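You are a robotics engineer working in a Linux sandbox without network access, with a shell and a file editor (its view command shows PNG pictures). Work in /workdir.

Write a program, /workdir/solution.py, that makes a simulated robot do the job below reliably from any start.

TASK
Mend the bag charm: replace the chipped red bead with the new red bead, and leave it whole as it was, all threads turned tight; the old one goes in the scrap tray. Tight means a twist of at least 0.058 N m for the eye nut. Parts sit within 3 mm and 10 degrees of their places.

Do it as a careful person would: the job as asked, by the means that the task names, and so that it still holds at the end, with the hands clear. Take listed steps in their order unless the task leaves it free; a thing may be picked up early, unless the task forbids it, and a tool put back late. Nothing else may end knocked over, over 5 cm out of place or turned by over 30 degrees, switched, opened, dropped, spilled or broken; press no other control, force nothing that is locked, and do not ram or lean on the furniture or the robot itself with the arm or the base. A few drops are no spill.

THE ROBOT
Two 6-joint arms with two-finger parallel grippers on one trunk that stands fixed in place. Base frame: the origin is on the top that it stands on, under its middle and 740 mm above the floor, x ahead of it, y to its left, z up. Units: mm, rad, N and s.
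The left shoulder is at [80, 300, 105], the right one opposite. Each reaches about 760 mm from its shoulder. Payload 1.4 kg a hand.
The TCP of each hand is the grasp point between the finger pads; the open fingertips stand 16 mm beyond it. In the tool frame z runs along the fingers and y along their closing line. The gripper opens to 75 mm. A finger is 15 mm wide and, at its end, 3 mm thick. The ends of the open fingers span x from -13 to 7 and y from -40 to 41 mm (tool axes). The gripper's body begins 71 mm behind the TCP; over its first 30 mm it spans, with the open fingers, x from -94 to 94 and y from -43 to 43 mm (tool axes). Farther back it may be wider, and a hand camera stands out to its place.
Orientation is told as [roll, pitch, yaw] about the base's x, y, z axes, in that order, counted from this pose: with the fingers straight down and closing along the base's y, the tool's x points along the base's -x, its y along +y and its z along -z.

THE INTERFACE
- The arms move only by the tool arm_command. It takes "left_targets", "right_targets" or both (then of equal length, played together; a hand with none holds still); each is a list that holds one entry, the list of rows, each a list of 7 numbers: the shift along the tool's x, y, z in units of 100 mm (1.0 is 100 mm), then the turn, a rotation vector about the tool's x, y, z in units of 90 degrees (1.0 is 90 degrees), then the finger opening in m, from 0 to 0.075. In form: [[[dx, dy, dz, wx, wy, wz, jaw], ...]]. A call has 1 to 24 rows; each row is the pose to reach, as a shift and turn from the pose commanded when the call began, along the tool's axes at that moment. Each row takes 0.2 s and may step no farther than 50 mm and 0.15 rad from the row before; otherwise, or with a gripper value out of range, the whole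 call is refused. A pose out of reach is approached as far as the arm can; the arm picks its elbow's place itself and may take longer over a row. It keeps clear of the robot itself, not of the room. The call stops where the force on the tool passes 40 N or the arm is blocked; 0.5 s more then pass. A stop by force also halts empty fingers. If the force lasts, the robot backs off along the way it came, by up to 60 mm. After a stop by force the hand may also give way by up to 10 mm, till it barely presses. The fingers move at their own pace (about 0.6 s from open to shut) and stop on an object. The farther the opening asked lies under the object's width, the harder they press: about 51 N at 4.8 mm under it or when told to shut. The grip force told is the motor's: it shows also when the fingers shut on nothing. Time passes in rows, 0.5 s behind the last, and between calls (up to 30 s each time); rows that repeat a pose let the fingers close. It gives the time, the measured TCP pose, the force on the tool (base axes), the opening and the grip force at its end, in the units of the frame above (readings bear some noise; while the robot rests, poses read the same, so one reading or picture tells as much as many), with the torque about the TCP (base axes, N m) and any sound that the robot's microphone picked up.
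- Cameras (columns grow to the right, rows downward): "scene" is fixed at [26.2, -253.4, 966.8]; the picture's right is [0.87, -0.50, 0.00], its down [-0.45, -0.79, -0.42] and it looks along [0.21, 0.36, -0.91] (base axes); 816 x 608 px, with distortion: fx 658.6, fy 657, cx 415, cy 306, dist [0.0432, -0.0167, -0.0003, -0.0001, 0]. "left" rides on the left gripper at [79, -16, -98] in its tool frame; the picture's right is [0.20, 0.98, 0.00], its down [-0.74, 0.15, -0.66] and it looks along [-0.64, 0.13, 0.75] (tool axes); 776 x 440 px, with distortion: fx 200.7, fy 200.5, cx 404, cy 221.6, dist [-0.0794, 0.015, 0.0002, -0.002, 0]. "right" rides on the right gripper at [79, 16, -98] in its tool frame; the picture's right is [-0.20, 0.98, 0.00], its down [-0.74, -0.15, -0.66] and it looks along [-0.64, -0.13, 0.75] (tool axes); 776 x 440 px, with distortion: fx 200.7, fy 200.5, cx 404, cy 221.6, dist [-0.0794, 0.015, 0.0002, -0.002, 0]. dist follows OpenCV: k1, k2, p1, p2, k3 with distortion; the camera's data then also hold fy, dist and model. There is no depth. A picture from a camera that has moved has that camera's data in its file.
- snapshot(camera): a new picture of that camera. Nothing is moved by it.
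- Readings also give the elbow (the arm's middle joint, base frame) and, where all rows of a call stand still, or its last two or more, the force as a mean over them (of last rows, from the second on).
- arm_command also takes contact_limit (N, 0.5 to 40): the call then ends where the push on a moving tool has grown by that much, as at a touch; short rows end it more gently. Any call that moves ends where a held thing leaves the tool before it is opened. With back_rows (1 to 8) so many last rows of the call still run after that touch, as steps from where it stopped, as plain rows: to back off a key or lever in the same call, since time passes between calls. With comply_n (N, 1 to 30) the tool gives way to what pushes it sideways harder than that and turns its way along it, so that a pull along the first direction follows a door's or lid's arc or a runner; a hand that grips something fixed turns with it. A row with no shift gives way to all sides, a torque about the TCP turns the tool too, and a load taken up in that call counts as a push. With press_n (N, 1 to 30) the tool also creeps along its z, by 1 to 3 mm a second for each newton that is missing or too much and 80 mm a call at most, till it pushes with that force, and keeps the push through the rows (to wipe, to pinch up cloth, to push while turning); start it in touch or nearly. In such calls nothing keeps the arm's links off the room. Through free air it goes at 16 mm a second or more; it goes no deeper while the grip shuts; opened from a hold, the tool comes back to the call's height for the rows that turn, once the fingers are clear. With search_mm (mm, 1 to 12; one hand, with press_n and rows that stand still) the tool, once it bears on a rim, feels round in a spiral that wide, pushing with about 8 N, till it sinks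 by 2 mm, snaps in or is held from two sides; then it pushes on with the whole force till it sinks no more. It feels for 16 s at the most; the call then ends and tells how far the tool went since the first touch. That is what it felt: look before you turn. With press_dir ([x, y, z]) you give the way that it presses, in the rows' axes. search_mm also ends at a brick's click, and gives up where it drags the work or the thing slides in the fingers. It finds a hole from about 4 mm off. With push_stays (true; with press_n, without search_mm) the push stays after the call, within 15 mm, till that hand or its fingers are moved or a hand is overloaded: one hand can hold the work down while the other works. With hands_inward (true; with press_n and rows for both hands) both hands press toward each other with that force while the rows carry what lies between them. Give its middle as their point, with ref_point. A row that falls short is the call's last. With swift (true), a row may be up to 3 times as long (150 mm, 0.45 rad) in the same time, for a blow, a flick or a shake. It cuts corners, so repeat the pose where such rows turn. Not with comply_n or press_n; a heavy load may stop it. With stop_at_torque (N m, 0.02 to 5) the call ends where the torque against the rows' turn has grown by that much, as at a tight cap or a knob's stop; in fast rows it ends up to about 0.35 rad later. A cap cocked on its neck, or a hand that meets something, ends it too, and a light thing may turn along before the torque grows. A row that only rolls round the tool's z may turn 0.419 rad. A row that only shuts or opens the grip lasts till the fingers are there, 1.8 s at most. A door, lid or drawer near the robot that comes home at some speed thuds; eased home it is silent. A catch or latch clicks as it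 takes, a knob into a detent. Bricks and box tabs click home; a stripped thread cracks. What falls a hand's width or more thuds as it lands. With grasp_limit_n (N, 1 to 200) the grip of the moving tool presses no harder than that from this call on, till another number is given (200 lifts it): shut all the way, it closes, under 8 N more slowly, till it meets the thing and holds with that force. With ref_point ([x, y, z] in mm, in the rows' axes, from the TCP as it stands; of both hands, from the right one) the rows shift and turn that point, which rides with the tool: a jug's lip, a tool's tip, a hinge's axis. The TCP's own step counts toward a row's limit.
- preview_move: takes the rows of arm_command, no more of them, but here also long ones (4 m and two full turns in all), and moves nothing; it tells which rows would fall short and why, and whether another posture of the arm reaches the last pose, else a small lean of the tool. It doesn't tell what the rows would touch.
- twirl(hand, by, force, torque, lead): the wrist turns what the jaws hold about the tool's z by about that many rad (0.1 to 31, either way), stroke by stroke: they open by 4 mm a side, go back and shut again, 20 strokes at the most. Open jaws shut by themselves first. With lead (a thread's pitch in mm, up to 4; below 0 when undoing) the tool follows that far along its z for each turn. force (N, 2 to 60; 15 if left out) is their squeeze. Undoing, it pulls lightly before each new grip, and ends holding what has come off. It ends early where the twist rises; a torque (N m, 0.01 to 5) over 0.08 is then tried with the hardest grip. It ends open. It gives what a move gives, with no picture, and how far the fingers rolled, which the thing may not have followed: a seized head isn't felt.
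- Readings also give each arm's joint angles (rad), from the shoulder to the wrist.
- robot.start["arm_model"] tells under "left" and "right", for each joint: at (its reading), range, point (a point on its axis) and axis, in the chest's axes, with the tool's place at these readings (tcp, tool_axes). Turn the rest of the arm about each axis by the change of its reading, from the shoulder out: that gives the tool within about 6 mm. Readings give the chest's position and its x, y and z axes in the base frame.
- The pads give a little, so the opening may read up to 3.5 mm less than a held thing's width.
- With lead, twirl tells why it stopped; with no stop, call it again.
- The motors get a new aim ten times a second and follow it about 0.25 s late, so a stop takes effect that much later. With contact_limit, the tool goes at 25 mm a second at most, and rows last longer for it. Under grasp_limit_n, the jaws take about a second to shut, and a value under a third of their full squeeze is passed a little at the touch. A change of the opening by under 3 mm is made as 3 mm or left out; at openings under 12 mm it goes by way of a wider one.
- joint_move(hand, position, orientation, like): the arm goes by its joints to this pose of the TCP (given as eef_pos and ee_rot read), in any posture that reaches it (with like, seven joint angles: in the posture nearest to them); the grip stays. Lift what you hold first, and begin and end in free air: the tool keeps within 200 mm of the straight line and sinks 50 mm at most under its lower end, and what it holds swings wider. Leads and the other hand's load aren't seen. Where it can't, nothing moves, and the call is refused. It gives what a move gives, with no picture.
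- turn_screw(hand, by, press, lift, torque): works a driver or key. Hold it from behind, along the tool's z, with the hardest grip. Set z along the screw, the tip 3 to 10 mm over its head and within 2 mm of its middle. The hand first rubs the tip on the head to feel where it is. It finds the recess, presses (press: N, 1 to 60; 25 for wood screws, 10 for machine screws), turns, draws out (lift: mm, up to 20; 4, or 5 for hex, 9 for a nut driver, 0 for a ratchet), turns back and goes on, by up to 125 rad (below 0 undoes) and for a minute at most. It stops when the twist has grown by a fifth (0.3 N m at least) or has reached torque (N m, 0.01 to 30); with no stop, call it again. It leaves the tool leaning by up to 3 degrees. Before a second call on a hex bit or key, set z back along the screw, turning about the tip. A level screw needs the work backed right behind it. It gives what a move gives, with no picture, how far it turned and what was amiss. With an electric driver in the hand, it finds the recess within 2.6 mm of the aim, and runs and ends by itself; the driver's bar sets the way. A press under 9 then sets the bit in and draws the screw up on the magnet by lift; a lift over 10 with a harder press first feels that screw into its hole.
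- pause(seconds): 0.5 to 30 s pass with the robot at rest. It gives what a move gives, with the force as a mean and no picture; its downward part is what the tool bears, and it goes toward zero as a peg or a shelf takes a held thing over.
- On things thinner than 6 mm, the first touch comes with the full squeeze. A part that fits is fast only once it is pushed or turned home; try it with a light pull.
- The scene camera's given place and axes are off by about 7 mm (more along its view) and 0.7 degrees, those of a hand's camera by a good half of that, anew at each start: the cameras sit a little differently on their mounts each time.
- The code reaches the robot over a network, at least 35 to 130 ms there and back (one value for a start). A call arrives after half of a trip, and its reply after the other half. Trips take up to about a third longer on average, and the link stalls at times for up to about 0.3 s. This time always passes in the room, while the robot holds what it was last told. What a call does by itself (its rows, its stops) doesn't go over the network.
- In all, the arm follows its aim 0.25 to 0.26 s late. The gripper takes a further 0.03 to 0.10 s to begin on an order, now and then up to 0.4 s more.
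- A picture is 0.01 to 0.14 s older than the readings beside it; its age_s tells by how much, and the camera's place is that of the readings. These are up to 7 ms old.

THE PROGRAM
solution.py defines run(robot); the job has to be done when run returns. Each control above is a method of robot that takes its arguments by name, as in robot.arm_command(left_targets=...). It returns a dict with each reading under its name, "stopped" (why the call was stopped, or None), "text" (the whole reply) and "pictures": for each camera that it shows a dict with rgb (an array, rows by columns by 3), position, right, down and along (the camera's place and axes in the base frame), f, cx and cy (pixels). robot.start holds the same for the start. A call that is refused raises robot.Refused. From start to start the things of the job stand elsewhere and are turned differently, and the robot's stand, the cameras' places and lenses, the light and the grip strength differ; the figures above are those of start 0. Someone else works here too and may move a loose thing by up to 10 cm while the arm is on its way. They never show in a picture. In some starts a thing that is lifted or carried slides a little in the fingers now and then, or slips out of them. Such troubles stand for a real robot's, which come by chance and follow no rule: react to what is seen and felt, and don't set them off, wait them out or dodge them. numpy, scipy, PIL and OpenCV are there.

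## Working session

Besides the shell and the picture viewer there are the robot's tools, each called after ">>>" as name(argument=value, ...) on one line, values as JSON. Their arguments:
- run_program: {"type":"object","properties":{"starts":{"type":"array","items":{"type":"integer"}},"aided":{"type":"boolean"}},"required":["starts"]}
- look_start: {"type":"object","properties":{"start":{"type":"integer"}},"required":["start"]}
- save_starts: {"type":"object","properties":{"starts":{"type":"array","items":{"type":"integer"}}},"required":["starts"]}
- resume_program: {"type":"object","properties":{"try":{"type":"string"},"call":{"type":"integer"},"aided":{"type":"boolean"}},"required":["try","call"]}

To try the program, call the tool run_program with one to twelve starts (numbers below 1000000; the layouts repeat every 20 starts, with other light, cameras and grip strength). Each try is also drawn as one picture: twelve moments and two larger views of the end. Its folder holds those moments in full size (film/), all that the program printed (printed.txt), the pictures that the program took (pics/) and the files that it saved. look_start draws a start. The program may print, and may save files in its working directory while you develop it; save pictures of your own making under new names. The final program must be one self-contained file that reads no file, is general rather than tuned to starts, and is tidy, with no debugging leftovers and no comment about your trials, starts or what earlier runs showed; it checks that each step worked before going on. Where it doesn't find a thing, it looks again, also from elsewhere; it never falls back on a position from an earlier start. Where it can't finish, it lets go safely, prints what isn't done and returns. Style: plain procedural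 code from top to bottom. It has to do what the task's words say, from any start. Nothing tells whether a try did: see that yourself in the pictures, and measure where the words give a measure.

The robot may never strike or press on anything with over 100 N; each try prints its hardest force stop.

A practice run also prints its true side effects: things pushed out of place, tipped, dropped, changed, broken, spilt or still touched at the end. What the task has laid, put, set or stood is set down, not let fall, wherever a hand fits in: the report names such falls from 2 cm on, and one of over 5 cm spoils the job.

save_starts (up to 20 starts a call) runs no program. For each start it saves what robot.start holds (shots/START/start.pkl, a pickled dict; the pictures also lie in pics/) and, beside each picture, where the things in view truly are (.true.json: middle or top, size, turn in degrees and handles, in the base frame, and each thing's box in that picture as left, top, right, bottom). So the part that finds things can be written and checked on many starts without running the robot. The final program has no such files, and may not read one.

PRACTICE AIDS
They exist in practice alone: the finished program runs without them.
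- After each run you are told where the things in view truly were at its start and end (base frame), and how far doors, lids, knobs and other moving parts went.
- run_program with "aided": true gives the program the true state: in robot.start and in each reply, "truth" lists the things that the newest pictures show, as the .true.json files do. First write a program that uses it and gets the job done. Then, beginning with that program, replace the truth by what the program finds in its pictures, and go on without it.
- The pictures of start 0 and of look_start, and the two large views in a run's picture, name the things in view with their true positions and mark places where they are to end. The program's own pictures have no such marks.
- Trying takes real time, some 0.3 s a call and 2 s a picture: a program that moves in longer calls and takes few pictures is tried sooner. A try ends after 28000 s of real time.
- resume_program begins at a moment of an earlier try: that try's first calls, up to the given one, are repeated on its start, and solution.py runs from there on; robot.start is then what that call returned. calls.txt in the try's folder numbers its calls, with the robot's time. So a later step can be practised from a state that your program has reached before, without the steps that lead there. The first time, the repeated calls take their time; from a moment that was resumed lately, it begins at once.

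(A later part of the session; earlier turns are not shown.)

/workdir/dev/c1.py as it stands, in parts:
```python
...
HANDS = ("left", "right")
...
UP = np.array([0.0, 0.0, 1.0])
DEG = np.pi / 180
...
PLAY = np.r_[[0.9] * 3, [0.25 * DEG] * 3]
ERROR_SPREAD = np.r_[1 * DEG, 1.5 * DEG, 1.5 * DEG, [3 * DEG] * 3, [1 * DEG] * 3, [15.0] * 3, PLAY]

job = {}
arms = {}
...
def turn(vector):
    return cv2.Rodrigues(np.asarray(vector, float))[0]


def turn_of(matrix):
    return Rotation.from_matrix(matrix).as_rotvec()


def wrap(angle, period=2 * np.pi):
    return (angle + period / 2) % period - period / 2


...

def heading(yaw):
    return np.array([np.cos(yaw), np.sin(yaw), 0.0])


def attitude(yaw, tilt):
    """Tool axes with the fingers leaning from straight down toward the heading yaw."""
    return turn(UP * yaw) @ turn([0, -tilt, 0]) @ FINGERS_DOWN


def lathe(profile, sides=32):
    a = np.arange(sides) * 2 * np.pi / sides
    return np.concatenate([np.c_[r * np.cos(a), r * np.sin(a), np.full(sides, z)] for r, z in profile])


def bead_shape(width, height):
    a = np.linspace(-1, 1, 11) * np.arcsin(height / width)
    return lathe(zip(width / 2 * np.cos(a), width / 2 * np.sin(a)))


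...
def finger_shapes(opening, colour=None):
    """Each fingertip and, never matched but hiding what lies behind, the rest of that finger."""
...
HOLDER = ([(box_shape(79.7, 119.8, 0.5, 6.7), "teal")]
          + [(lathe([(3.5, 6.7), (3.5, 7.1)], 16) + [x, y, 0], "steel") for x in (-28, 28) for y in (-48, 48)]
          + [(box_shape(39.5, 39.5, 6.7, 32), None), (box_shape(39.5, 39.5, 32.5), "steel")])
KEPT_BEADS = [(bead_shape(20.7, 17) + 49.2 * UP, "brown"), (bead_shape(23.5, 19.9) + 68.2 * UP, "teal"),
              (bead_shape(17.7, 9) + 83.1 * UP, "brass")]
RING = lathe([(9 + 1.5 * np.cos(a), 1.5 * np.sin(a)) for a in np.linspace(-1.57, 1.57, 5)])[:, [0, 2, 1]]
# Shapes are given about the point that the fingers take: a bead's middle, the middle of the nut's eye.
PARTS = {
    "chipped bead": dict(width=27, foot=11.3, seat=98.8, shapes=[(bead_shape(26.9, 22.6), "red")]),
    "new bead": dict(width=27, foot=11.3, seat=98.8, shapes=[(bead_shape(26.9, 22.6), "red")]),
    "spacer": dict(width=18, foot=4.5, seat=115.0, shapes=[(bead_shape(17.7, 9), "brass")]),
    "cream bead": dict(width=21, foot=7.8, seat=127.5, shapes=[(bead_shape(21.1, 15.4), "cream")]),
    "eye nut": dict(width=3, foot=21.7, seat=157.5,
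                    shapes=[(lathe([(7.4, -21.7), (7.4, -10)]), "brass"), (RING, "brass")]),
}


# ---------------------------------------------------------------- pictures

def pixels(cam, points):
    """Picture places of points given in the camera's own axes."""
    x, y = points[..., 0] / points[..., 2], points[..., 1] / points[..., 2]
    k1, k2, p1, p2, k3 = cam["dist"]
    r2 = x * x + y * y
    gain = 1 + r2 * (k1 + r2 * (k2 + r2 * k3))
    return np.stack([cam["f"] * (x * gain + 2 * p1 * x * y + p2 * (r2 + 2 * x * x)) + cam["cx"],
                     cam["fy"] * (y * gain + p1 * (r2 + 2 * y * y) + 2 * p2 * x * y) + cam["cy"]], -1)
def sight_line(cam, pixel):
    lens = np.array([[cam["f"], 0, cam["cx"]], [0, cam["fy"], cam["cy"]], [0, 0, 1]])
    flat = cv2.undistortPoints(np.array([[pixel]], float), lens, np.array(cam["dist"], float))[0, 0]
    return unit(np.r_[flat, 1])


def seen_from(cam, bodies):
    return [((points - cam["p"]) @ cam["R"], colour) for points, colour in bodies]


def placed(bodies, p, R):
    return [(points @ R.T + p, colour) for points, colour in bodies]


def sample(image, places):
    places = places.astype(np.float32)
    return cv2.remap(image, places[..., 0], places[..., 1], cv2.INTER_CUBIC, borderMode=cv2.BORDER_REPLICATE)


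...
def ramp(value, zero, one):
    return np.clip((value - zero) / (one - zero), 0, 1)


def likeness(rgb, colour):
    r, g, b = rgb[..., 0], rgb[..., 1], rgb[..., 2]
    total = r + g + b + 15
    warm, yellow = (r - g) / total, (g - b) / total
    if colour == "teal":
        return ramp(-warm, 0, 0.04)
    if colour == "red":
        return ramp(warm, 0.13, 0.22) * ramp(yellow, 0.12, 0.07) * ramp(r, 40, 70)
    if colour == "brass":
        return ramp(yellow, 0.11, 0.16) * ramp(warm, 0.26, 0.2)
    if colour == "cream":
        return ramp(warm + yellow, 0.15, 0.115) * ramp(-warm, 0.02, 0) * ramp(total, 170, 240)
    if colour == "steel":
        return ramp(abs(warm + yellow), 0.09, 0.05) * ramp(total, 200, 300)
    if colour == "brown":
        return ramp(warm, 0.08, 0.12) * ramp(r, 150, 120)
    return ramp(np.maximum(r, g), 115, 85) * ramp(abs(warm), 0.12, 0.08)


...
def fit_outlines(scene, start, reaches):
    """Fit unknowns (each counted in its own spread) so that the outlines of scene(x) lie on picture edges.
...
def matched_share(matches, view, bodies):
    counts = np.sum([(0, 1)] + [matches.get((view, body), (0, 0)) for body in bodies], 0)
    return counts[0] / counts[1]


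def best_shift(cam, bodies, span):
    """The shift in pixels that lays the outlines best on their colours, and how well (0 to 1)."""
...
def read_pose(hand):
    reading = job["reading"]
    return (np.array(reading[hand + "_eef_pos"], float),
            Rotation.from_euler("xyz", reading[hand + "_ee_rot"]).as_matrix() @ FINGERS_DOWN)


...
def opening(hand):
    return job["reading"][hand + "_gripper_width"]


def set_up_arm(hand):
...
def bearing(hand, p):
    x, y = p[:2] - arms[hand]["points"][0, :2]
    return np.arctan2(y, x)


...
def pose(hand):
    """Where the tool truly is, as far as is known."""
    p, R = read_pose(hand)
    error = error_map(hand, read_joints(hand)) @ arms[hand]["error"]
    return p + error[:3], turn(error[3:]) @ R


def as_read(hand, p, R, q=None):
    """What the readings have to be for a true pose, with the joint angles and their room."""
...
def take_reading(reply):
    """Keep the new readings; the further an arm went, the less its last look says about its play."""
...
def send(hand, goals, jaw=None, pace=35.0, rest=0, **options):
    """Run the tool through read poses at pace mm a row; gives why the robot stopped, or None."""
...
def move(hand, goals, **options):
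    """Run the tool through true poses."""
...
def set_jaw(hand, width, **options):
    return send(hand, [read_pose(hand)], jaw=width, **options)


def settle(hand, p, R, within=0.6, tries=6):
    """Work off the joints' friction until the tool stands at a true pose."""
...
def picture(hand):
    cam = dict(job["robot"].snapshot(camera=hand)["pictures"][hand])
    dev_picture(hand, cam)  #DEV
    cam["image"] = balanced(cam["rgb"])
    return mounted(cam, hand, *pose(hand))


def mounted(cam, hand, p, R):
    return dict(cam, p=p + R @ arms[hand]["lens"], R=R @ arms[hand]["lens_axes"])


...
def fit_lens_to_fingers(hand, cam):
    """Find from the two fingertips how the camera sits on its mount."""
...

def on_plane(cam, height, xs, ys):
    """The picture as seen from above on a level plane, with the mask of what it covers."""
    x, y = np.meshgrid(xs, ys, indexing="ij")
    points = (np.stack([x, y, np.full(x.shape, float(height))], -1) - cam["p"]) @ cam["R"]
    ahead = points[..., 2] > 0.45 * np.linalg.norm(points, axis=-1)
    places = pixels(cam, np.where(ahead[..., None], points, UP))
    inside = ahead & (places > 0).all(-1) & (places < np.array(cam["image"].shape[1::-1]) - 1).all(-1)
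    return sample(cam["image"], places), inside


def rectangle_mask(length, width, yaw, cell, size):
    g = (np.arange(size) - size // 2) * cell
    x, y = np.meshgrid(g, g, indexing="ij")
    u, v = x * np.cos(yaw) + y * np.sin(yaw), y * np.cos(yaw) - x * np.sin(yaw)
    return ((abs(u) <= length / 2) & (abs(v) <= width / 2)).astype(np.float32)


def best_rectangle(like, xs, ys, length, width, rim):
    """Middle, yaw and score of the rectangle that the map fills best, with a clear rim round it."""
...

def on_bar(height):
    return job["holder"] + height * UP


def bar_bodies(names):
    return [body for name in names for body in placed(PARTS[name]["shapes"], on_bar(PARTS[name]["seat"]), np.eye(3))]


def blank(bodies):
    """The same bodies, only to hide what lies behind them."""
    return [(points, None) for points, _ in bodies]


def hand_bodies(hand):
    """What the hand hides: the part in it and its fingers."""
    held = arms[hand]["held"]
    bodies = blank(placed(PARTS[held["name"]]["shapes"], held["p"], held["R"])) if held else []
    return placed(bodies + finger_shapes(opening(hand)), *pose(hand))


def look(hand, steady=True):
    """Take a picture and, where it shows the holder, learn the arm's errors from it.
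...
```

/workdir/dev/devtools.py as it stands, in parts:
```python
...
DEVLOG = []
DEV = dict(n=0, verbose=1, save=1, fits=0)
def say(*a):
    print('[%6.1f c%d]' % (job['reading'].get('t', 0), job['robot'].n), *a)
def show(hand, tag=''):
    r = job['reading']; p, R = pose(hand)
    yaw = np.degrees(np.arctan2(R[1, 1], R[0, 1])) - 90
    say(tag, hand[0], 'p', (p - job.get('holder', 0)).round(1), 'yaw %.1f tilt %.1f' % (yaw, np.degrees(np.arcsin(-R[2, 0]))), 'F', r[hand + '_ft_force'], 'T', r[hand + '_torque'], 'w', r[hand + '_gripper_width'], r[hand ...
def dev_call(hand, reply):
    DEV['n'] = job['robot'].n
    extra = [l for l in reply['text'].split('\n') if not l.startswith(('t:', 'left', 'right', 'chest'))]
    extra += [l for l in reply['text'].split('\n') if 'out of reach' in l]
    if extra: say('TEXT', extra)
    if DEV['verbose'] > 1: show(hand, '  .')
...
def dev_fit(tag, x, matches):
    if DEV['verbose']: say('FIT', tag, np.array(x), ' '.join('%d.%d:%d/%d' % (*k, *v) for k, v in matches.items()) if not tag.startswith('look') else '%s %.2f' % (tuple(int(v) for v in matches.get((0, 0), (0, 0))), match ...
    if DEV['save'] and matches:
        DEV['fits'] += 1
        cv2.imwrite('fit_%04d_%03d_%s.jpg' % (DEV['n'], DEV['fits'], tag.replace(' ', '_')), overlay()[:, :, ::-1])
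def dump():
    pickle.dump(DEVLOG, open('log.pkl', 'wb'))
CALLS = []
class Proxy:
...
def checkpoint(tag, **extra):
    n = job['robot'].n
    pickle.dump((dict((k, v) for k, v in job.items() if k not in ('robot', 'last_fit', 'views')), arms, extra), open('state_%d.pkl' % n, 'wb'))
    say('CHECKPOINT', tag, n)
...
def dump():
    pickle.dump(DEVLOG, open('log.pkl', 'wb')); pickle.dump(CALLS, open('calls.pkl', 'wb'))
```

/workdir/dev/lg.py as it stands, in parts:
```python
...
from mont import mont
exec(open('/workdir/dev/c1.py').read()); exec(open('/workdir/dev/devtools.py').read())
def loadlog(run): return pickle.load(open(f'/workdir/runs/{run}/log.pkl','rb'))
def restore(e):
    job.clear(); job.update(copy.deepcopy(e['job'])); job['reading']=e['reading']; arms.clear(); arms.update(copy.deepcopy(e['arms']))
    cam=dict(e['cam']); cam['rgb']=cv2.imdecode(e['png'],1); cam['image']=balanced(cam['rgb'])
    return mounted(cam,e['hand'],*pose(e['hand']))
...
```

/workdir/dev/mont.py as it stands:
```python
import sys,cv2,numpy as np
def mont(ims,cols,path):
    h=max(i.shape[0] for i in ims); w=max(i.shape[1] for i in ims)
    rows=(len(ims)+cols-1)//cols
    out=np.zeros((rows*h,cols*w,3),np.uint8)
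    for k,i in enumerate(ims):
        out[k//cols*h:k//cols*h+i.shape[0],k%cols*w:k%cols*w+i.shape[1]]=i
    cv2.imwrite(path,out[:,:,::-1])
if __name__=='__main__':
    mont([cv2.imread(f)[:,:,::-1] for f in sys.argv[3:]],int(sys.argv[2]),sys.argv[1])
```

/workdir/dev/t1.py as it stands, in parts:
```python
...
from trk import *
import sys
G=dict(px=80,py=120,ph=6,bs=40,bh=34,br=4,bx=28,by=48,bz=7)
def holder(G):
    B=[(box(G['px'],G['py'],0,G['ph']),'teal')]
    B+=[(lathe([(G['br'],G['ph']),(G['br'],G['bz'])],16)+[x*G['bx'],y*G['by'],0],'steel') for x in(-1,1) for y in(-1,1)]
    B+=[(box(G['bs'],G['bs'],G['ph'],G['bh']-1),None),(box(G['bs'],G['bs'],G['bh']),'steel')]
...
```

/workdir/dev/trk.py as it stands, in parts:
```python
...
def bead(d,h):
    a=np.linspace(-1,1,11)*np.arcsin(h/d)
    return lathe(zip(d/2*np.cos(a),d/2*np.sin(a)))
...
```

View /tmp/a.png

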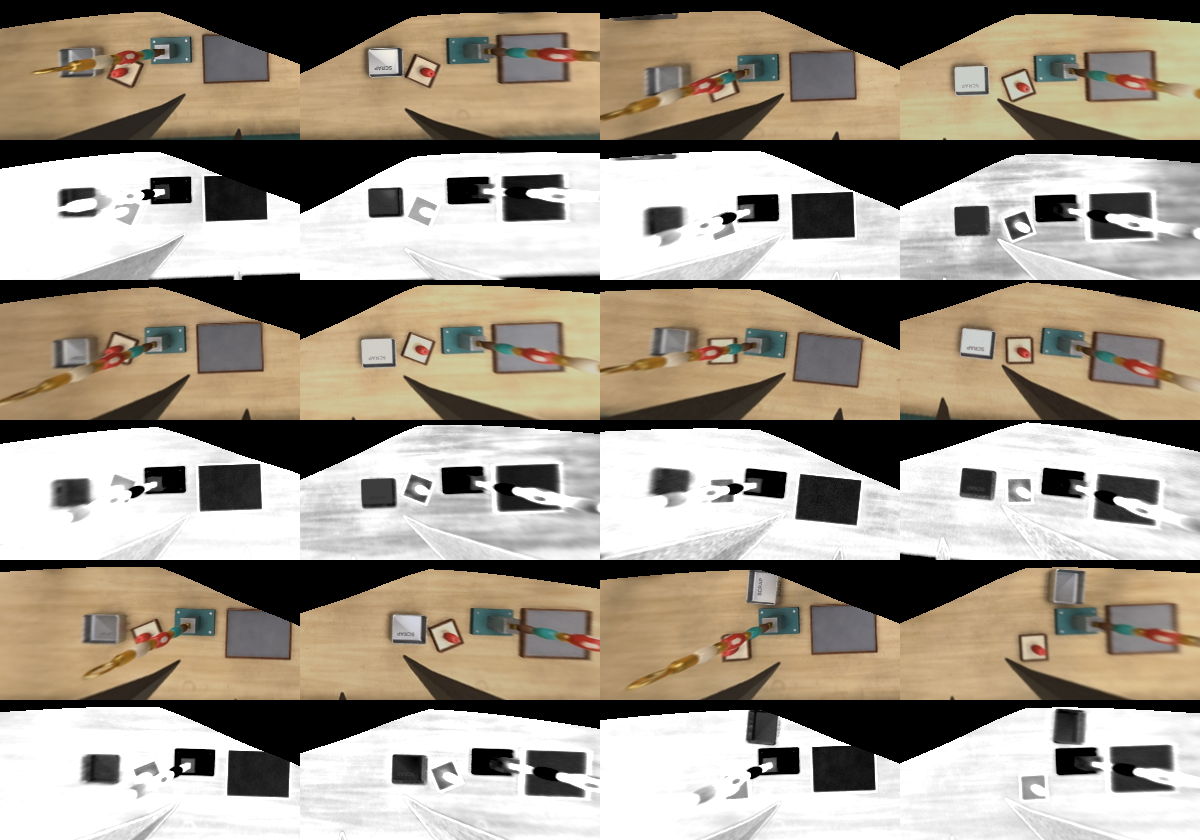

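```bash
cd /workdir/dev; python3 - <<'E'
s=open('c1.py').read()
s=s.replace('''[1 * DEG] * 3, [15.0] * 3, PLAY]''','''1 * DEG, 1 * DEG, 3 * DEG, 25, 25, 8, PLAY]''')
a=s.index('# Shapes are given about'); b=s.index('# ---------------------------------------------------------------- pictures')
s=s[:a]+'''# Shapes are given about the point that the fingers take: a bead's middle, the middle of the nut's eye.
# That point lies foot above the part's underside, seat above the bench when on the bar, and at grip in the tool.
RED_BEAD = dict(width=27, foot=11.3, seat=98.8, hand="right", tilt=28 * DEG, grip=np.array([1, 0, 11.5]),
                shapes=[(bead_shape(26.9, 22.6), "red")])
PARTS = {
    "chipped bead": RED_BEAD,
    "new bead": RED_BEAD,
    "spacer": dict(width=18, foot=4.5, seat=115.0, hand="left", tilt=20 * DEG, grip=np.array([2.5, 0, 13]),
                   shapes=[(bead_shape(17.7, 9), "brass")]),
    "cream bead": dict(width=21, foot=7.8, seat=127.5, hand="left", tilt=20 * DEG, grip=np.array([1, 0, 12]),
                       shapes=[(bead_shape(21.1, 15.4), "cream")]),
    "eye nut": dict(width=3, foot=21.7, seat=157.5, hand="left", tilt=28 * DEG, grip=np.array([1, 0, 11.5]),
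                    shapes=[(lathe([(7.4, -21.7), (7.4, -10)]), "brass"), (RING, "brass")]),
}
TIP = 144.0
TRAYS = {"sorting tray": (140, 190), "scrap tray": (85, 100)}
TRAY_FLOOR = 4.0


'''+s[b:]
s=s.replace('''    if colour == "brown":''','''    if colour == "grey":
        return ramp(warm + yellow, 0.08, 0.04) * ramp(-warm, 0.06, 0.04) * ramp(total, 160, 220)
    if colour == "brown":''')
a=s.index('def on_plane('); b=s.index('def rectangle_mask(')
s=s[:a]+'''def uncovered(cam, bodies):
    """Mask of the picture's pixels that these bodies leave free."""
    mask = np.ones(cam["image"].shape[:2], np.float32)
    for points, _ in seen_from(cam, bodies):
        points = points[points[:, 2] > 0.4 * np.linalg.norm(points, axis=1)]
        if len(points) > 2:
            cv2.fillConvexPoly(mask, cv2.convexHull(np.int32(pixels(cam, points))), 0)
    return mask


def bench_map(cam, colour, hidden):
    """The bench from above, cell by cell: 0.5 where it has that colour, -0.5 where not, 0 where unseen."""
    points = (BENCH - cam["p"]) @ cam["R"]
    ahead = points[..., 2] > 0.42 * np.linalg.norm(points, axis=-1)
    places = np.float32(pixels(cam, np.where(ahead[..., None], points, UP)))
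    seen = ahead * cv2.remap(uncovered(cam, hidden), places[..., 0], places[..., 1], cv2.INTER_NEAREST)
    return np.float32((likeness(sample(cam["image"], places), colour) - 0.5) * seen)


'''+s[b:]
a=s.index('def rectangle_mask('); b=s.index('def on_bar(')
s=s[:a]+'''def best_rectangle(like, length, width):
    """Middle, yaw and score (up to 1) of the rectangle that a bench map fills best, with a clear rim round it."""
    reach = int(np.hypot(length, width) / 2 / CELL) + 8
    x, y = np.mgrid[-reach:reach + 1, -reach:reach + 1] * CELL
    best = None, 0.0, -np.inf
    for yaw in np.arange(-90, 90, 4) * DEG:
        beyond = np.maximum(abs(x * np.cos(yaw) + y * np.sin(yaw)) - length / 2,
                            abs(y * np.cos(yaw) - x * np.sin(yaw)) - width / 2)
        inner, rim = beyond <= 0, (beyond > 0) & (beyond <= 15)
        score = cv2.filter2D(like, -1, np.float32(inner / inner.sum() - rim / rim.sum()), borderType=cv2.BORDER_CONSTANT)
        cell = np.unravel_index(score.argmax(), score.shape)
        if score[cell] > best[2]:
            best = level(BENCH[cell]), yaw, score[cell]
    return best


'''+s[b:]
s=s.replace('''TRAY_FLOOR = 4.0
''','''TRAY_FLOOR = 4.0
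CELL = 3.0
BENCH = np.stack(np.meshgrid(np.arange(40, 520, CELL), np.arange(-480, 560, CELL), 7.0, indexing="ij"), -1)[:, :, 0]
''')
s=s.replace('''def heading(yaw):''','''def level(vector):
    return vector * [1, 1, 0]


def apart(a, b):
    """Distance as seen from above."""
    return np.linalg.norm(level(a - b), axis=-1)


def heading(yaw):''')
s=s.replace('''def attitude(yaw, tilt):''','''def yaw_of(vector):
    return np.arctan2(vector[1], vector[0])


def attitude(yaw, tilt):''')
s=s.replace('''    x, y = p[:2] - arms[hand]["points"][0, :2]
    return np.arctan2(y, x)
''','''    return yaw_of(p - arms[hand]["points"][0])
''')
open('c1.py','w').write(s)
E
cat > c2.py <<'E'


def charm_bodies():
    return placed(HOLDER + KEPT_BEADS, job["holder"], turn(UP * job["holder_yaw"])) + bar_bodies(job["threaded"])


def see_tray(hand, name, cam):
    """Look for a tray in a picture and note where it stands."""
    like = bench_map(cam, "grey", hand_bodies(hand) + charm_bodies()[-len(KEPT_BEADS) - len(job["threaded"]):])
    for other, (middle, _) in job["trays"].items():
        if other != name:
            like[apart(BENCH, middle) < min(TRAYS[other]) / 2] = -0.5
    middle, yaw, score = best_rectangle(like, *TRAYS[name])
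    say("TRAY", name, middle - job["holder"], round(yaw / DEG), round(score, 2))  #DEV
    if score > 0.6:
        job["trays"][name] = middle, yaw
    return score > 0.6


def fit_part(name, cam, p, R, spread, hidden, axes=np.eye(3)):
    """Refine a part's pose in a picture. spread: the doubt along and about the given axes.

    Gives the pose and the share of its outline that the picture bears out.
    """
    shapes, hidden = PARTS[name]["shapes"], seen_from(cam, blank(hidden))
    spread = np.array(spread) * [1, 1, 1, DEG, DEG, DEG]

    def at(x):
        return p + axes @ (x * spread)[:3], turn(axes @ (x * spread)[3:6]) @ R

    def scene(x):
        middle, frame = at(x[:6])
        return [(cam, seen_from(cam, placed(shapes, middle, frame * (1 + 0.005 * x[6]))) + hidden)]

    def place(x):
        return pixels(cam, (at(x[:6])[0] - cam["p"]) @ cam["R"])

    x = np.zeros(7)
    if ((p - cam["p"]) @ cam["R"])[2] < 40:
        return p, R, 0.0
    slope = np.stack([place(0.01 * e) - place(x) for e in np.eye(7)], 1) / 0.01
    span = int(np.clip(2 * np.linalg.norm(slope), 3, 20))
    x += np.linalg.pinv(slope) @ best_shift(cam, scene(x)[0][1], span)[0]
    x, _, matches = fit_outlines(scene, x, [4, 3, 2, 1.5, 1.5])
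    dev_fit(name, x[:6] * spread / [1, 1, 1, DEG, DEG, DEG], matches)  #DEV
    enough = sum(matched for matched, _ in matches.values()) >= 15
    return *at(x[:6]), enough * matched_share(matches, 0, range(len(shapes)))


def ring_yaw(cam, middle):
    """Which way the plane of the upright nut's eye runs."""
    brass = cv2.GaussianBlur(likeness(cam["image"], "brass"), (0, 0), 0.8)
    a = np.linspace(-0.6, np.pi + 0.6, 30)[:, None]
    shifts = np.stack(np.mgrid[-3:4, -3:4], -1).reshape(-1, 1, 2)

    def score(yaw):
        points = middle + 9 * (np.cos(a) * heading(yaw) + np.sin(a) * UP)
        places = pixels(cam, (points - cam["p"]) @ cam["R"])
        length = np.linalg.norm(np.gradient(places, axis=0), axis=1)
        return ((sample(brass, places + shifts) - 0.4) @ length).max()

    return max(np.arange(0, 180, 6) * DEG, key=score)


def patches(cam, name, hidden):
    """Places on the bench where the picture shows a patch with the part's colour and about its size."""
    part = PARTS[name]
    points = np.concatenate([points for points, _ in part["shapes"]])
    height, area = np.ptp(points[:, 2]), 0.75 * np.ptp(points[:, 0]) * np.ptp(points[:, 2])
    mask = np.uint8(likeness(cam["image"], part["shapes"][0][1]) * uncovered(cam, hidden) > 0.5)
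    _, _, stats, middles = cv2.connectedComponentsWithStats(cv2.morphologyEx(mask, cv2.MORPH_CLOSE, np.ones((3, 3))))
    places = []
    for count, middle in zip(stats[1:, cv2.CC_STAT_AREA], middles[1:]):
        ray = sight_line(cam, middle)
        fall = -(cam["R"] @ ray)[2]
        if count < 12 or fall < 0.15:
            continue
        reach = (cam["p"][2] - TRAY_FLOOR - height / 2) / fall
        place = level(cam["p"] + reach * cam["R"] @ ray)
        if 0.25 < count * (reach / cam["f"]) ** 2 * ray[2] ** 3 / area < 2.2 and place[0] < job["holder"][0] + 240:
            places.append(place)
    return places


def see_loose(hand, name, cam):
    """Look for a part that stands on the bench or in a tray, and note where it is."""
    part, hidden = PARTS[name], hand_bodies(hand) + charm_bodies()
    places = patches(cam, name, hidden)
    if name in job["loose"]:
        last = job["loose"][name][0]
        places = sorted(places + [level(last)], key=lambda place: apart(place, last))
    for place in places[:6]:
        if any(apart(place, p) < 18 for other, (p, _) in job["loose"].items() if other != name):
            continue
        p, R = place + (TRAY_FLOOR + part["foot"]) * UP, np.eye(3)
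        p, R, share = fit_part(name, cam, p, R, [4, 4, 3, 1, 1, 60], hand_bodies(hand))
        if name == "eye nut" and share > 0.2:
            p, R, share = fit_part(name, cam, p, turn(UP * ring_yaw(cam, p)), [2, 2, 2, 1, 1, 10], hand_bodies(hand))
        if share > 0.55:
            job["loose"][name] = p, R
            return True
    return False


def see_held(hand, cam):
    """Check that the part is still in the fingers, and note how it sits there."""
    held = arms[hand]["held"]
    if abs(opening(hand) - PARTS[held["name"]]["width"] + 1) > 3:
        return False
    p, R = pose(hand)
    fingers = placed(finger_shapes(opening(hand)), p, R)
    middle, frame, share = fit_part(held["name"], cam, p + R @ held["p"], R @ held["R"], [3, 0.5, 3, 1.5, 3, 1.5], fingers, R)
    if share > 0.5:
        held.update(p=R.T @ (middle - p), R=R.T @ frame)
    say("HELD", held["name"], held["p"], (R @ held["R"])[:2, 2] / DEG, round(share, 2), opening(hand))  #DEV
    return True


def bar_rise(hand, cam):
    """How far the bar has come up out of its socket."""
    beads = placed(KEPT_BEADS, job["holder"], np.eye(3)) + bar_bodies(job["threaded"])
    hidden = seen_from(cam, hand_bodies(hand))

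    def scene(x):
        return [(cam, seen_from(cam, placed(beads, x * [0.8, 0.8, 5], np.eye(3))) + hidden)]

    fits = [fit_outlines(scene, [0, 0, start], [5, 3, 2, 1.5]) for start in (0, 1, 2)]
    x, _, matches = max(fits, key=lambda fit: matched_share(fit[2], 0, range(len(beads))))
    say("RISE", x * [0.8, 0.8, 5], round(matched_share(matches, 0, range(len(beads))), 2))  #DEV
    return 5 * x[2]


# ---------------------------------------------------------------- moving about

# Boxes round the fingertips, the fingers, the gripper's body and its camera: lower and upper corners, tool axes.
HAND_BOXES = np.array([[(-17, -24, 0), (9, 24, 16)], [(-36, -32, -20), (14, 32, 0)], [(-56, -43, -71), (22, 43, -20)],
                       [(-94, -43, -110), (94, 43, -71)], [(55, -42, -125), (105, 42, -75)]], float)


def clearance(hand, p, R):
    """The least distance from the hand, and what it holds, to the charm."""
    top = TIP + 24 * ("eye nut" in job["threaded"])
    core = (np.array([on_bar(z) for z in np.linspace(10, top - 12, 15)]) - p) @ R
    gaps = np.maximum(HAND_BOXES[:, :1] - core, core - HAND_BOXES[:, 1:]).clip(0)
    least = np.linalg.norm(gaps, axis=2).min()
    held = arms[hand]["held"]
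    if held:
        foot = held["p"] - held["R"][:, 2] * (PARTS[held["name"]]["foot"] - 10)
        least = min(least, np.linalg.norm(core - foot, axis=1).min() - 10)
    return least - 12


def travel(hand, p, R, **options):
    """Go to a pose: up, across and down, over the charm and what lies on the bench."""
    for _ in range(3):
        p0, R0 = pose(hand)
        spin = turn_of(R @ R0.T)
        way = []
        for share in np.linspace(0, 1, 2 + int(max(apart(p, p0), 200 * np.linalg.norm(spin)) / 25)):
            at, axes = p0 + (p - p0) * share, turn(spin * share) @ R0
            at[2] = max(at[2], 80)
            while clearance(hand, at, axes) < 9:
                at[2] += 3
            way.append((at, axes))
        heights = [at[2] for at, _ in way]
        goals = [(level(at) + max(heights[max(k - 1, 0):k + 2]) * UP, axes) for k, (at, axes) in enumerate(way)]
        why = move(hand, goals + [(p, R)], rest=1, **options)
        if np.linalg.norm(pose(hand)[0] - p) < 12:
            return
        say("TRAVEL SHORT", why, pose(hand)[0] - p)  #DEV
    raise RuntimeError(f"the {hand} hand cannot get where it has to go ({why})")


def rest(hand):
    side = 1 if hand == "left" else -1
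    travel(hand, np.array([300, side * 380, 150.0]), attitude(-side * 10 * DEG, 16 * DEG))


def grip_pose(name, point, yaw):
    R = attitude(yaw, PARTS[name]["tilt"])
    return point - R @ PARTS[name]["grip"], R


def carry_pose(hand, point, yaw):
    """The pose in which the held part stands upright at a point."""
    held = arms[hand]["held"]
    R = attitude(yaw, PARTS[held["name"]]["tilt"])
    R = turn(np.cross(R @ held["R"][:, 2], UP)) @ R
    return point - R @ held["p"], R


def held_point(hand):
    p, R = pose(hand)
    return p + R @ arms[hand]["held"]["p"]


def hand_yaw(hand):
    return yaw_of(np.cross(pose(hand)[1][:, 1], UP))


def choose_yaw(name, point, ring=None):
    """A heading for work on the bench: within reach, clear of the charm, and facing it or along the nut's eye."""
    hand = PARTS[name]["hand"]

    def cost(yaw):
        p, R = grip_pose(name, point, yaw)
        wish = abs(wrap(yaw - yaw_of(job["holder"] - point))) if ring is None else 4 * abs(wrap(yaw - ring, np.pi))
        room = min(as_read(hand, p + z * UP, R)[3] for z in (0, 60))
        return (wish + 2 * max(0, abs(yaw - bearing(hand, point)) - 40 * DEG) + 30 * max(0, 5 * DEG - room)
                + 0.2 * max(0, 20 - clearance(hand, p, R)))

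    return min(bearing(hand, point) + np.arange(-80, 81, 8) * DEG, key=cost)


def shut_on(name, point, R=np.eye(3)):
    """Shut the fingers on a part that has this pose; true if they hold it."""
    part = PARTS[name]
    hand = part["hand"]
    set_jaw(hand, 0, grasp_limit_n=200 if name == "eye nut" else 22)
    if opening(hand) > part["width"] + 2:
        show(hand, "slow shut")  #DEV
        send(hand, [], rest=3)
    show(hand, "shut " + name)  #DEV
    if abs(opening(hand) - part["width"] + 1) > 2.8 or opening(hand) < 1:
        return False
    p, axes = pose(hand)
    if name == "eye nut":
        R = turn(UP * hand_yaw(hand))
    arms[hand]["held"] = dict(name=name, p=axes.T @ (point - p) * [1, 0, 1], R=axes.T @ R)
    return True


def wide(name):
    """An opening that passes round the part."""
    return 35 if name == "eye nut" else PARTS[name]["width"] + 14


def let_go(name):
    hand = PARTS[name]["hand"]
    set_jaw(hand, wide(name))
    arms[hand]["held"] = None


def lower_to_touch(hand, depth):
    """Go down in short steps, by depth at most, until the hand is borne; then ease off again."""
    heights = [pose(hand)[0][2]]
    aim, R = pose(hand)
    while heights[0] - heights[-1] < depth and len(heights) < depth:
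        move(hand, [(level(aim) + (heights[-1] - 2) * UP, R)])
        heights.append(pose(hand)[0][2])
        if len(heights) > 3 and heights[-4] - heights[-1] < 2:
            say("TOUCH", np.array(heights), job["reading"][hand + "_ft_force"])  #DEV
            move(hand, [(pose(hand)[0] + 4 * UP, R)])
            return True
    return False


# ---------------------------------------------------------------- the steps

def survey():
    """Set up both cameras, and find the holder, the trays and the new bead."""
    views = [(265, 270, 35), (230, 250, 50), (300, 300, 45), (240, 330, 20), (330, 250, 65)]
    for hand, side in zip(HANDS, (1, -1)):
        set_up_arm(hand)
    for hand, side, tray in zip(HANDS, (1, -1), TRAYS):
        lens_known = False
        for x, y, yaw in views:
            move(hand, [(np.array([x, side * y, 170.0]), attitude(-side * yaw * DEG, 14 * DEG))], rest=1)
            cam = picture(hand)
            lens_known = lens_known or fit_lens_to_fingers(hand, cam)
            if not lens_known:
                continue
            if not job.get("holder_known"):
                like = bench_map(mounted(cam, hand, *pose(hand)), "teal", hand_bodies(hand))
                job["holder"], job["holder_yaw"], _ = best_rectangle(like, 80, 120)
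            cam = look(hand)
            job["holder_known"] = job.get("holder_known") or cam["fixed"]
            if cam["fixed"] and see_tray(hand, tray, cam):
                break
        else:
            raise RuntimeError(f"the charm's holder or the {tray} is not to be seen")
    see_loose("right", "new bead", cam)


def swing_ends():
    """The two headings between which the left hand can swing round the nut."""
    middle = bearing("left", job["holder"])
    ends = []
    for side in (-1, 1):
        yaws = middle + side * np.arange(70, 49, -2) * DEG
        fits = [yaw for yaw in yaws if as_read("left", *grip_pose("eye nut", on_bar(166), yaw))[3] > 1.5 * DEG]
        ends.append(fits[0] if fits else yaws[-1])
    return ends


def swing(height, yaw, step=14 * DEG, **options):
    """Turn the left hand round the bar to a heading, with its grip at this height."""
    start = hand_yaw("left")
    yaws = np.linspace(start, yaw, 2 + int(abs(yaw - start) / step))[1:]
    return move("left", [grip_pose("eye nut", on_bar(height), a) for a in yaws], pace=40, **options)


def see_nut(cam):
    """Note the height of the nut on the bar and which way its eye is turned."""
    p = on_bar(job["nut height"])
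    p, R, share = fit_part("eye nut", cam, p, turn(UP * ring_yaw(cam, p)), [0.5, 0.5, 1.5, 1.5, 1.5, 8], hand_bodies("left"))
    if share > 0.4:
        job["nut height"], job["nut yaw"] = p[2], yaw_of(R[:, 0])
    say("NUT z %.2f yaw %.0f share %.2f" % (p[2], yaw_of(R[:, 0]) / DEG, share))  #DEV
    return share > 0.4


def grip_nut(sense):
    """Take the eye flat, as far back as can be for a stroke in this sense (1 undoes, -1 tightens).

    An eye that lags behind the fingers is turned on by them as they shut.
    """
    start, end = swing_ends()[::sense]
    lag = np.pi - abs(end - start) + 12 * DEG
    for _ in range(5):
        yaw = start + sense * max((sense * (job["nut yaw"] - start) + lag) % np.pi - lag, 0)
        swing(job["nut height"], yaw, step=25 * DEG, jaw=wide("eye nut"))
        expected = job["nut yaw"]
        see_nut(look("left"))
        if abs(wrap(job["nut yaw"] - expected, np.pi)) > 20 * DEG:
            continue
        settle("left", *grip_pose("eye nut", on_bar(job["nut height"]), yaw), within=1.2, tries=3)
        if shut_on("eye nut", on_bar(job["nut height"])):
            return end
        set_jaw("left", wide("eye nut"))
        job["nut yaw"] += sense * 10 * DEG
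    raise RuntimeError("the eye nut cannot be gripped")


def stroke(end, **options):
    """Turn the gripped nut to a heading."""
    why = swing(job["nut height"], end, **options)
    job["nut yaw"] = hand_yaw("left")
    show("left", "turned")  #DEV
    return why


def draw_off(hand, first):
    """Lift the held part off the bar, stage by stage; false, with the part lowered again, if the bar comes along."""
    foot = PARTS[arms[hand]["held"]["name"]]["foot"]
    start, R = pose(hand)
    lift = first
    while held_point(hand)[2] - foot < TIP + 4:
        before = pose(hand)[0][2]
        move(hand, [(level(start) + (before + lift) * UP, R)], pace=5)
        risen = pose(hand)[0][2] - before
        if bar_rise(hand, look(hand, steady=False)) > max(1.5, risen / 2):
            move(hand, [(start, R)], pace=4)
            return False
        lift = 11
    return True


def unscrew_nut():
    """Turn the eye nut off its thread and lift it clear."""
    middle = bearing("left", job["holder"])
    travel("left", *grip_pose("eye nut", on_bar(186), middle), jaw=wide("eye nut"))
    look("left")
    for yaw in (middle + 55 * DEG, middle, middle - 55 * DEG):
        swing(184, yaw, step=25 * DEG)
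        cam = look("left")
    job["threaded"].remove("eye nut")
    job["nut height"], job["nut yaw"] = PARTS["eye nut"]["seat"], 0.0
    see_nut(cam)
    for count in range(40):
        stroke(grip_nut(1))
        if (job["nut height"] > PARTS["eye nut"]["seat"] + 1.5 or count > 9) and draw_off("left", 6):
            return
        let_go("eye nut")
    raise RuntimeError("the eye nut does not come off")


def take_off(name):
    """Take the topmost bead off the bar."""
    part = PARTS[name]
    hand, yaw = part["hand"], bearing(part["hand"], job["holder"])
    travel(hand, *grip_pose(name, on_bar(TIP + 16), yaw), jaw=wide(name))
    look(hand)
    job["threaded"].remove(name)
    for _ in range(4):
        goal = grip_pose(name, on_bar(part["seat"]), yaw)
        move(hand, [goal], pace=12)
        look(hand)
        settle(hand, *goal, within=0.8, tries=4)
        fit_part(name, look(hand), on_bar(part["seat"]), np.eye(3), [3, 3, 3, 1, 1, 1], hand_bodies(hand), pose(hand)[1])  #DEV
        if shut_on(name, on_bar(part["seat"])) and draw_off(hand, 11):
            return
        let_go(name)
    raise RuntimeError(f"the {name} does not come off the bar")


def free_spot(name, tray):
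    """Where in a tray a part is to stand."""
    middle, yaw = job["trays"][tray]
    length, width = np.array(TRAYS[tray]) / 2 - 30
    if tray == "scrap tray":
        return middle
    spots = [middle + turn(UP * yaw) @ [u, v, 0] for u in np.linspace(-length, length, 9) for v in np.linspace(-width, width, 14)]
    base = arms[PARTS[name]["hand"]]["points"][0]
    return min(spots, key=lambda spot: apart(spot, job["holder"]) + 5 * max(0, 215 - apart(spot, base))
               + sum(10 * max(0, 55 - apart(spot, p)) for p, _ in job["loose"].values()))


def put_down(name, tray):
    """Stand the held part in a tray."""
    part = PARTS[name]
    hand = part["hand"]
    if not see_held(hand, picture(hand)):
        return False
    for _ in range(4):
        point = free_spot(name, tray) + (TRAY_FLOOR + part["foot"]) * UP
        yaw = choose_yaw(name, point)
        travel(hand, *carry_pose(hand, point + 70 * UP, yaw))
        cam = look(hand)
        if not see_held(hand, cam):
            return False
        before = job["trays"][tray][0]
        if see_tray(hand, tray, cam) and apart(job["trays"][tray][0], before) < 12:
            break
    else:
        raise RuntimeError(f"the {tray} is not to be found")
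    point = point + job["trays"][tray][0] - before
    move(hand, [carry_pose(hand, point + 7 * UP, yaw)], pace=15, rest=1)
    if not see_held(hand, look(hand)):
        return False
    lower_to_touch(hand, 22)
    job["loose"][name] = held_point(hand), turn(UP * yaw)
    say("PUT", name, held_point(hand) - job["holder"])  #DEV
    let_go(name)
    p, R = pose(hand)
    move(hand, [(p + 45 * UP, R)], pace=12)
    return see_loose(hand, name, look(hand))


def pick_up(name):
    """Take a part that stands on the bench or in a tray."""
    part = PARTS[name]
    hand = part["hand"]
    for _ in range(6):
        point, R = job["loose"][name]
        yaw = choose_yaw(name, point, yaw_of(R[:, 0]) if name == "eye nut" else None)
        travel(hand, *grip_pose(name, point + 50 * UP, yaw), jaw=wide(name))
        if not see_loose(hand, name, look(hand)) or apart(job["loose"][name][0], point) > 20:
            continue
        move(hand, [grip_pose(name, job["loose"][name][0] + z * UP, yaw) for z in (40, 4)], pace=14, rest=1)
        point = job["loose"][name][0]
        if not see_loose(hand, name, picture(hand)) or apart(job["loose"][name][0], point) > 8:
            continue
        point = job["loose"][name][0]
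        settle(hand, *grip_pose(name, point, yaw), within=0.9, tries=3)
        if shut_on(name, point):
            del job["loose"][name]
            p, R = pose(hand)
            move(hand, [(p + 45 * UP, R)], pace=12)
            return see_held(hand, picture(hand))
        let_go(name)
    return False


def over_tip(name):
    """Bring the held part's hole down over the tip of the bar."""
    part = PARTS[name]
    hand, yaw = part["hand"], bearing(part["hand"], job["holder"])
    travel(hand, *carry_pose(hand, on_bar(TIP + part["foot"] + 10), yaw))
    look(hand)
    for ahead, aside in ((0, 0), (2, 0), (-2, 0), (0, 2.2), (0, -2.2), (4, 0), (-4, 0)):
        aim = on_bar(TIP + part["foot"]) + turn(UP * yaw) @ [ahead, aside, 0]
        for _ in range(3):
            settle(hand, *carry_pose(hand, aim + 4 * UP, yaw), within=0.8, tries=3)
            if not see_held(hand, look(hand)):
                return False
            if apart(held_point(hand), aim) < 0.9:
                break
        off = held_point(hand) - aim  #DEV
        move(hand, [carry_pose(hand, aim - 6 * UP, yaw)], pace=2)
        say("PUSH", name, (ahead, aside), off, held_point(hand) - aim, job["reading"][hand + "_ft_force"])  #DEV
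        if held_point(hand)[2] < aim[2] - 2.3:
            return True
        look(hand, False)  #DEV
        move(hand, [(pose(hand)[0] + 12 * UP, pose(hand)[1])], pace=4)
    raise RuntimeError(f"the {name} does not go onto the bar")


def thread(name):
    """Carry the held bead down the bar to its seat, and leave it there."""
    part = PARTS[name]
    hand = part["hand"]
    if not over_tip(name):
        return False
    yaw = hand_yaw(hand)
    for _ in range(3):
        move(hand, [carry_pose(hand, on_bar(part["seat"]), yaw)], pace=5, contact_limit=12)
        say("SEAT", held_point(hand) - on_bar(part["seat"]), job["reading"][hand + "_ft_force"])  #DEV
        if held_point(hand)[2] < part["seat"] + 2:
            break
    let_go(name)
    move(hand, [grip_pose(name, on_bar(TIP + 16), yaw)], pace=12)
    p, _, share = fit_part(name, look(hand), on_bar(part["seat"]), np.eye(3), [0.7, 0.7, 3, 1, 1, 1], hand_bodies(hand))
    job["threaded"].append(name)
    return share > 0.3 and abs(p[2] - part["seat"]) < 2.5


def twist(samples):
    """The mean torque that the left hand feels about its fingers' direction."""
    total = 0
    for _ in range(samples):
        take_reading(job["robot"].pause(seconds=0.5))
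        total += np.dot(job["reading"]["left_torque"], read_pose("left")[1][:, 2])
    return total / samples


def screw_on():
    """Set the held nut on the thread and turn it tight."""
    if not over_tip("eye nut"):
        return False
    job["nut height"] = held_point("left")[2]
    end = swing_ends()[0]
    for count in range(24):
        why = stroke(end, step=7 * DEG, stop_at_torque=0.05)
        say("TWIST", round(twist(4), 3), why)  #DEV
        if why:
            stroke(max(end, hand_yaw("left") - 25 * DEG))
            say("TWIST", round(twist(10), 3))  #DEV
            let_go("eye nut")
            job["threaded"].append("eye nut")
            return True
        let_go("eye nut")
        end = grip_nut(-1)
    raise RuntimeError("the eye nut does not come tight")


def must(done, what):
    checkpoint(what)  #DEV
    if not done:
        raise RuntimeError(what + " failed")


def mend():
    survey()
    rest("right")
    unscrew_nut()
    must(put_down("eye nut", "sorting tray"), "parking the nut")
    for name in ("cream bead", "spacer"):
        take_off(name)
        must(put_down(name, "sorting tray"), "parking the " + name)
    rest("left")
    take_off("chipped bead")
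    must(put_down("chipped bead", "scrap tray"), "scrapping")
    for name in ("new bead", "spacer", "cream bead"):
        must(pick_up(name), "picking up the " + name)
        must(thread(name), "threading the " + name)
        if name == "new bead":
            rest("right")
    must(pick_up("eye nut"), "picking up the nut")
    must(screw_on(), "screwing on")
    rest("left")


def run(robot):
    robot = Proxy(robot)  #DEV
    job.update(robot=robot, reading=robot.start, trays={}, loose={},
               threaded=["chipped bead", "spacer", "cream bead", "eye nut"])
    try:
        mend()
        print("The charm is mended.")
    except RuntimeError as trouble:
        print("Not done:", trouble)
    finally:  #DEV
        dump()  #DEV
E
python3 - <<'E'
s=open('/workdir/dev/devtools.py').read()
s=s.replace('''def say(*a):
    print('[%6.1f c%d]' % (job['reading'].get('t', 0), job['robot'].n), *a)''','''import sys
OUT = [None]
def say(*a):
    if OUT[0] is None: OUT[0] = open('say.txt', 'w')
    print('[%6.1f c%d]' % (job['reading'].get('t', 0), job['robot'].n if 'robot' in job else 0), *a, file=OUT[0], flush=True)''')
s=s.replace('''    if extra: say('TEXT', extra)''','''    if extra or reply['stopped']: say('TEXT', extra, reply['stopped'])''')
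s=s.replace('''    pickle.dump(DEVLOG, open('log.pkl', 'wb')); pickle.dump(CALLS''','''    pickle.dump(DEVLOG, open('log.pkl', 'wb')); pickle.dump(CALLS''')
open('/workdir/dev/devtools.py','w').write(s)
s=open('/workdir/dev/lg.py').read()
s=s.replace('''exec(open('/workdir/dev/devtools.py').read())''','''exec(open('/workdir/dev/devtools.py').read()); exec(open('/workdir/dev/c2.py').read()); OUT[0]=sys.stdout; DEV['save']=0''')
open('/workdir/dev/lg.py','w').write(s)
E
cat > v3.py <<'E'
from lg import *
import time
for s in (0,1,2,4,5,7):
    L=loadlog('017_start%d'%s); DEV['verbose']=0
    for k,(e,f) in enumerate(((L[1],L[2]),(L[3],L[4]))):
        cam=restore(e); h=e['hand']; arms[h]=copy.deepcopy(f['arms'])[h]
        job.update(trays=tr if k else {},loose={}); tr=job['trays']
        if k==0: print(s,best_rectangle(bench_map(cam,'teal',hand_bodies(h)),80,120),job['holder'])
        cam=mounted(cam,h,*pose(h)); t=time.time()
        see_tray(h,list(TRAYS)[k],cam)
    print(see_loose('right','new bead',cam),[p-job['holder'] for p,_ in job['loose'].values()],round(time.time()-t,2))
    out=[]
    for e,f in zip(L[4:],L[5:]):
        cam=restore(e); arms['left']=copy.deepcopy(f['arms'])['left']; cam=mounted(cam,'left',*pose('left'))
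        job['nut height']=157.5; job['nut yaw']=0; OUT[0]=open('/dev/null','w'); ok=see_nut(cam); OUT[0]=sys.stdout
        out.append((round(ring_yaw(cam,on_bar(157.5))/DEG),round(job['nut yaw']/DEG%180-job['holder_yaw']/DEG),round(float(job['nut height']),1),int(ok)))
    print(out)
E
python3 v3.py
```

```text
0 (array([211.,  90.,   0.]), np.float64(0.03490658503988659), np.float32(0.5994265)) [210.  89.   0.]
[   2.2 c0] TRAY sorting tray [ 22. 196.   0.] 2 0.73
[   4.8 c0] TRAY scrap tray [  37. -251.    0.] 2 0.86
True [array([  63.43, -137.45,   13.88])] 0.18
[(96, 93, 157.0, 1), (90, 81, 156.6, 1), (78, 82, 156.9, 1), (90, 90, 157.3, 1), (90, 88, 157.6, 1)]
1 (array([262.,  54.,   0.]), np.float64(0.03490658503988659), np.float32(0.7231252)) [264.  50.   0.]
[   2.2 c0] TRAY sorting tray [ 22. 196.   0.] 2 0.93
[   5.0 c0] TRAY scrap tray [  37. -254.    0.] 2 0.89
True [array([  52.87, -111.14,   14.63])] 0.19
[(96, 93, 157.0, 1), (78, 82, 157.1, 1), (84, 84, 157.2, 1), (84, 78, 157.4, 1), (90, 89, 157.3, 1)]
2 (array([241.,  66.,   0.]), np.float64(-0.03490658503988659), np.float32(0.4890365)) [240.  71.   0.]
[   2.2 c0] TRAY sorting tray [ 22. 196.   0.] 2 0.93
[   4.7 c0] TRAY scrap tray [  40. -257.    0.] 2 0.89
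True [array([  26.66, -132.94,   12.94])] 0.19
[(96, 93, 156.7, 1), (78, 76, 157.0, 1), (84, 83, 156.5, 1), (90, 93, 157.7, 1), (90, 88, 157.5, 1)]
4 (array([250.,  75.,   0.]), np.float64(-0.10471975511965978), np.float32(0.6642045)) [249.  71.   0.]
[   2.2 c0] TRAY sorting tray [ 49. 193.   0.] -6 0.95
[   5.1 c0] TRAY scrap tray [   1. -260.    0.] -6 0.89
True [array([  23.81, -129.24,   13.64])] 0.19
[(96, 98, 157.4, 1), (72, 82, 157.1, 1), (72, 85, 156.9, 1), (84, 90, 157.1, 1), (66, 88, 157.4, 1)]
5 (array([244., 162.,   0.]), np.float64(-0.03490658503988659), np.float32(0.71640384)) [246. 161.   0.]
[   2.2 c0] TRAY sorting tray [ 37. 193.   0.] -2 0.82
[   4.8 c0] TRAY scrap tray [  22. -254.    0.] -2 0.86
True [array([  42.61, -137.77,   12.98])] 0.18
[(96, 100, 157.4, 1), (78, 83, 156.4, 1), (78, 88, 156.6, 1), (90, 93, 158.1, 1), (84, 90, 157.5, 1)]
7 (array([241., 117.,   0.]), np.float64(-0.03490658503988659), np.float32(0.63019776)) [243. 113.   0.]
[   2.2 c0] TRAY sorting tray [ 22. 196.   0.] 2 0.84
[   4.8 c0] TRAY scrap tray [-104.  -26.    0.] 86 0.89
True [array([  81.54, -127.14,   13.37])] 0.19
[(102, 95, 156.8, 1), (78, 81, 157.3, 1), (84, 84, 157.3, 1), (96, 96, 157.3, 1), (90, 89, 157.8, 1)]
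```

```bash
cd /workdir/dev; cat > build.sh <<'E'
#!/bin/bash
cd /workdir/dev
cat c1.py devtools.py c2.py $1 > ../solution.py
python3 -c "
import ast;ast.parse(open('/workdir/solution.py').read())"
python3 -m pyflakes ../solution.py 2>/dev/null | head
E
chmod +x build.sh; ./build.sh
```

```text
(no output)
```

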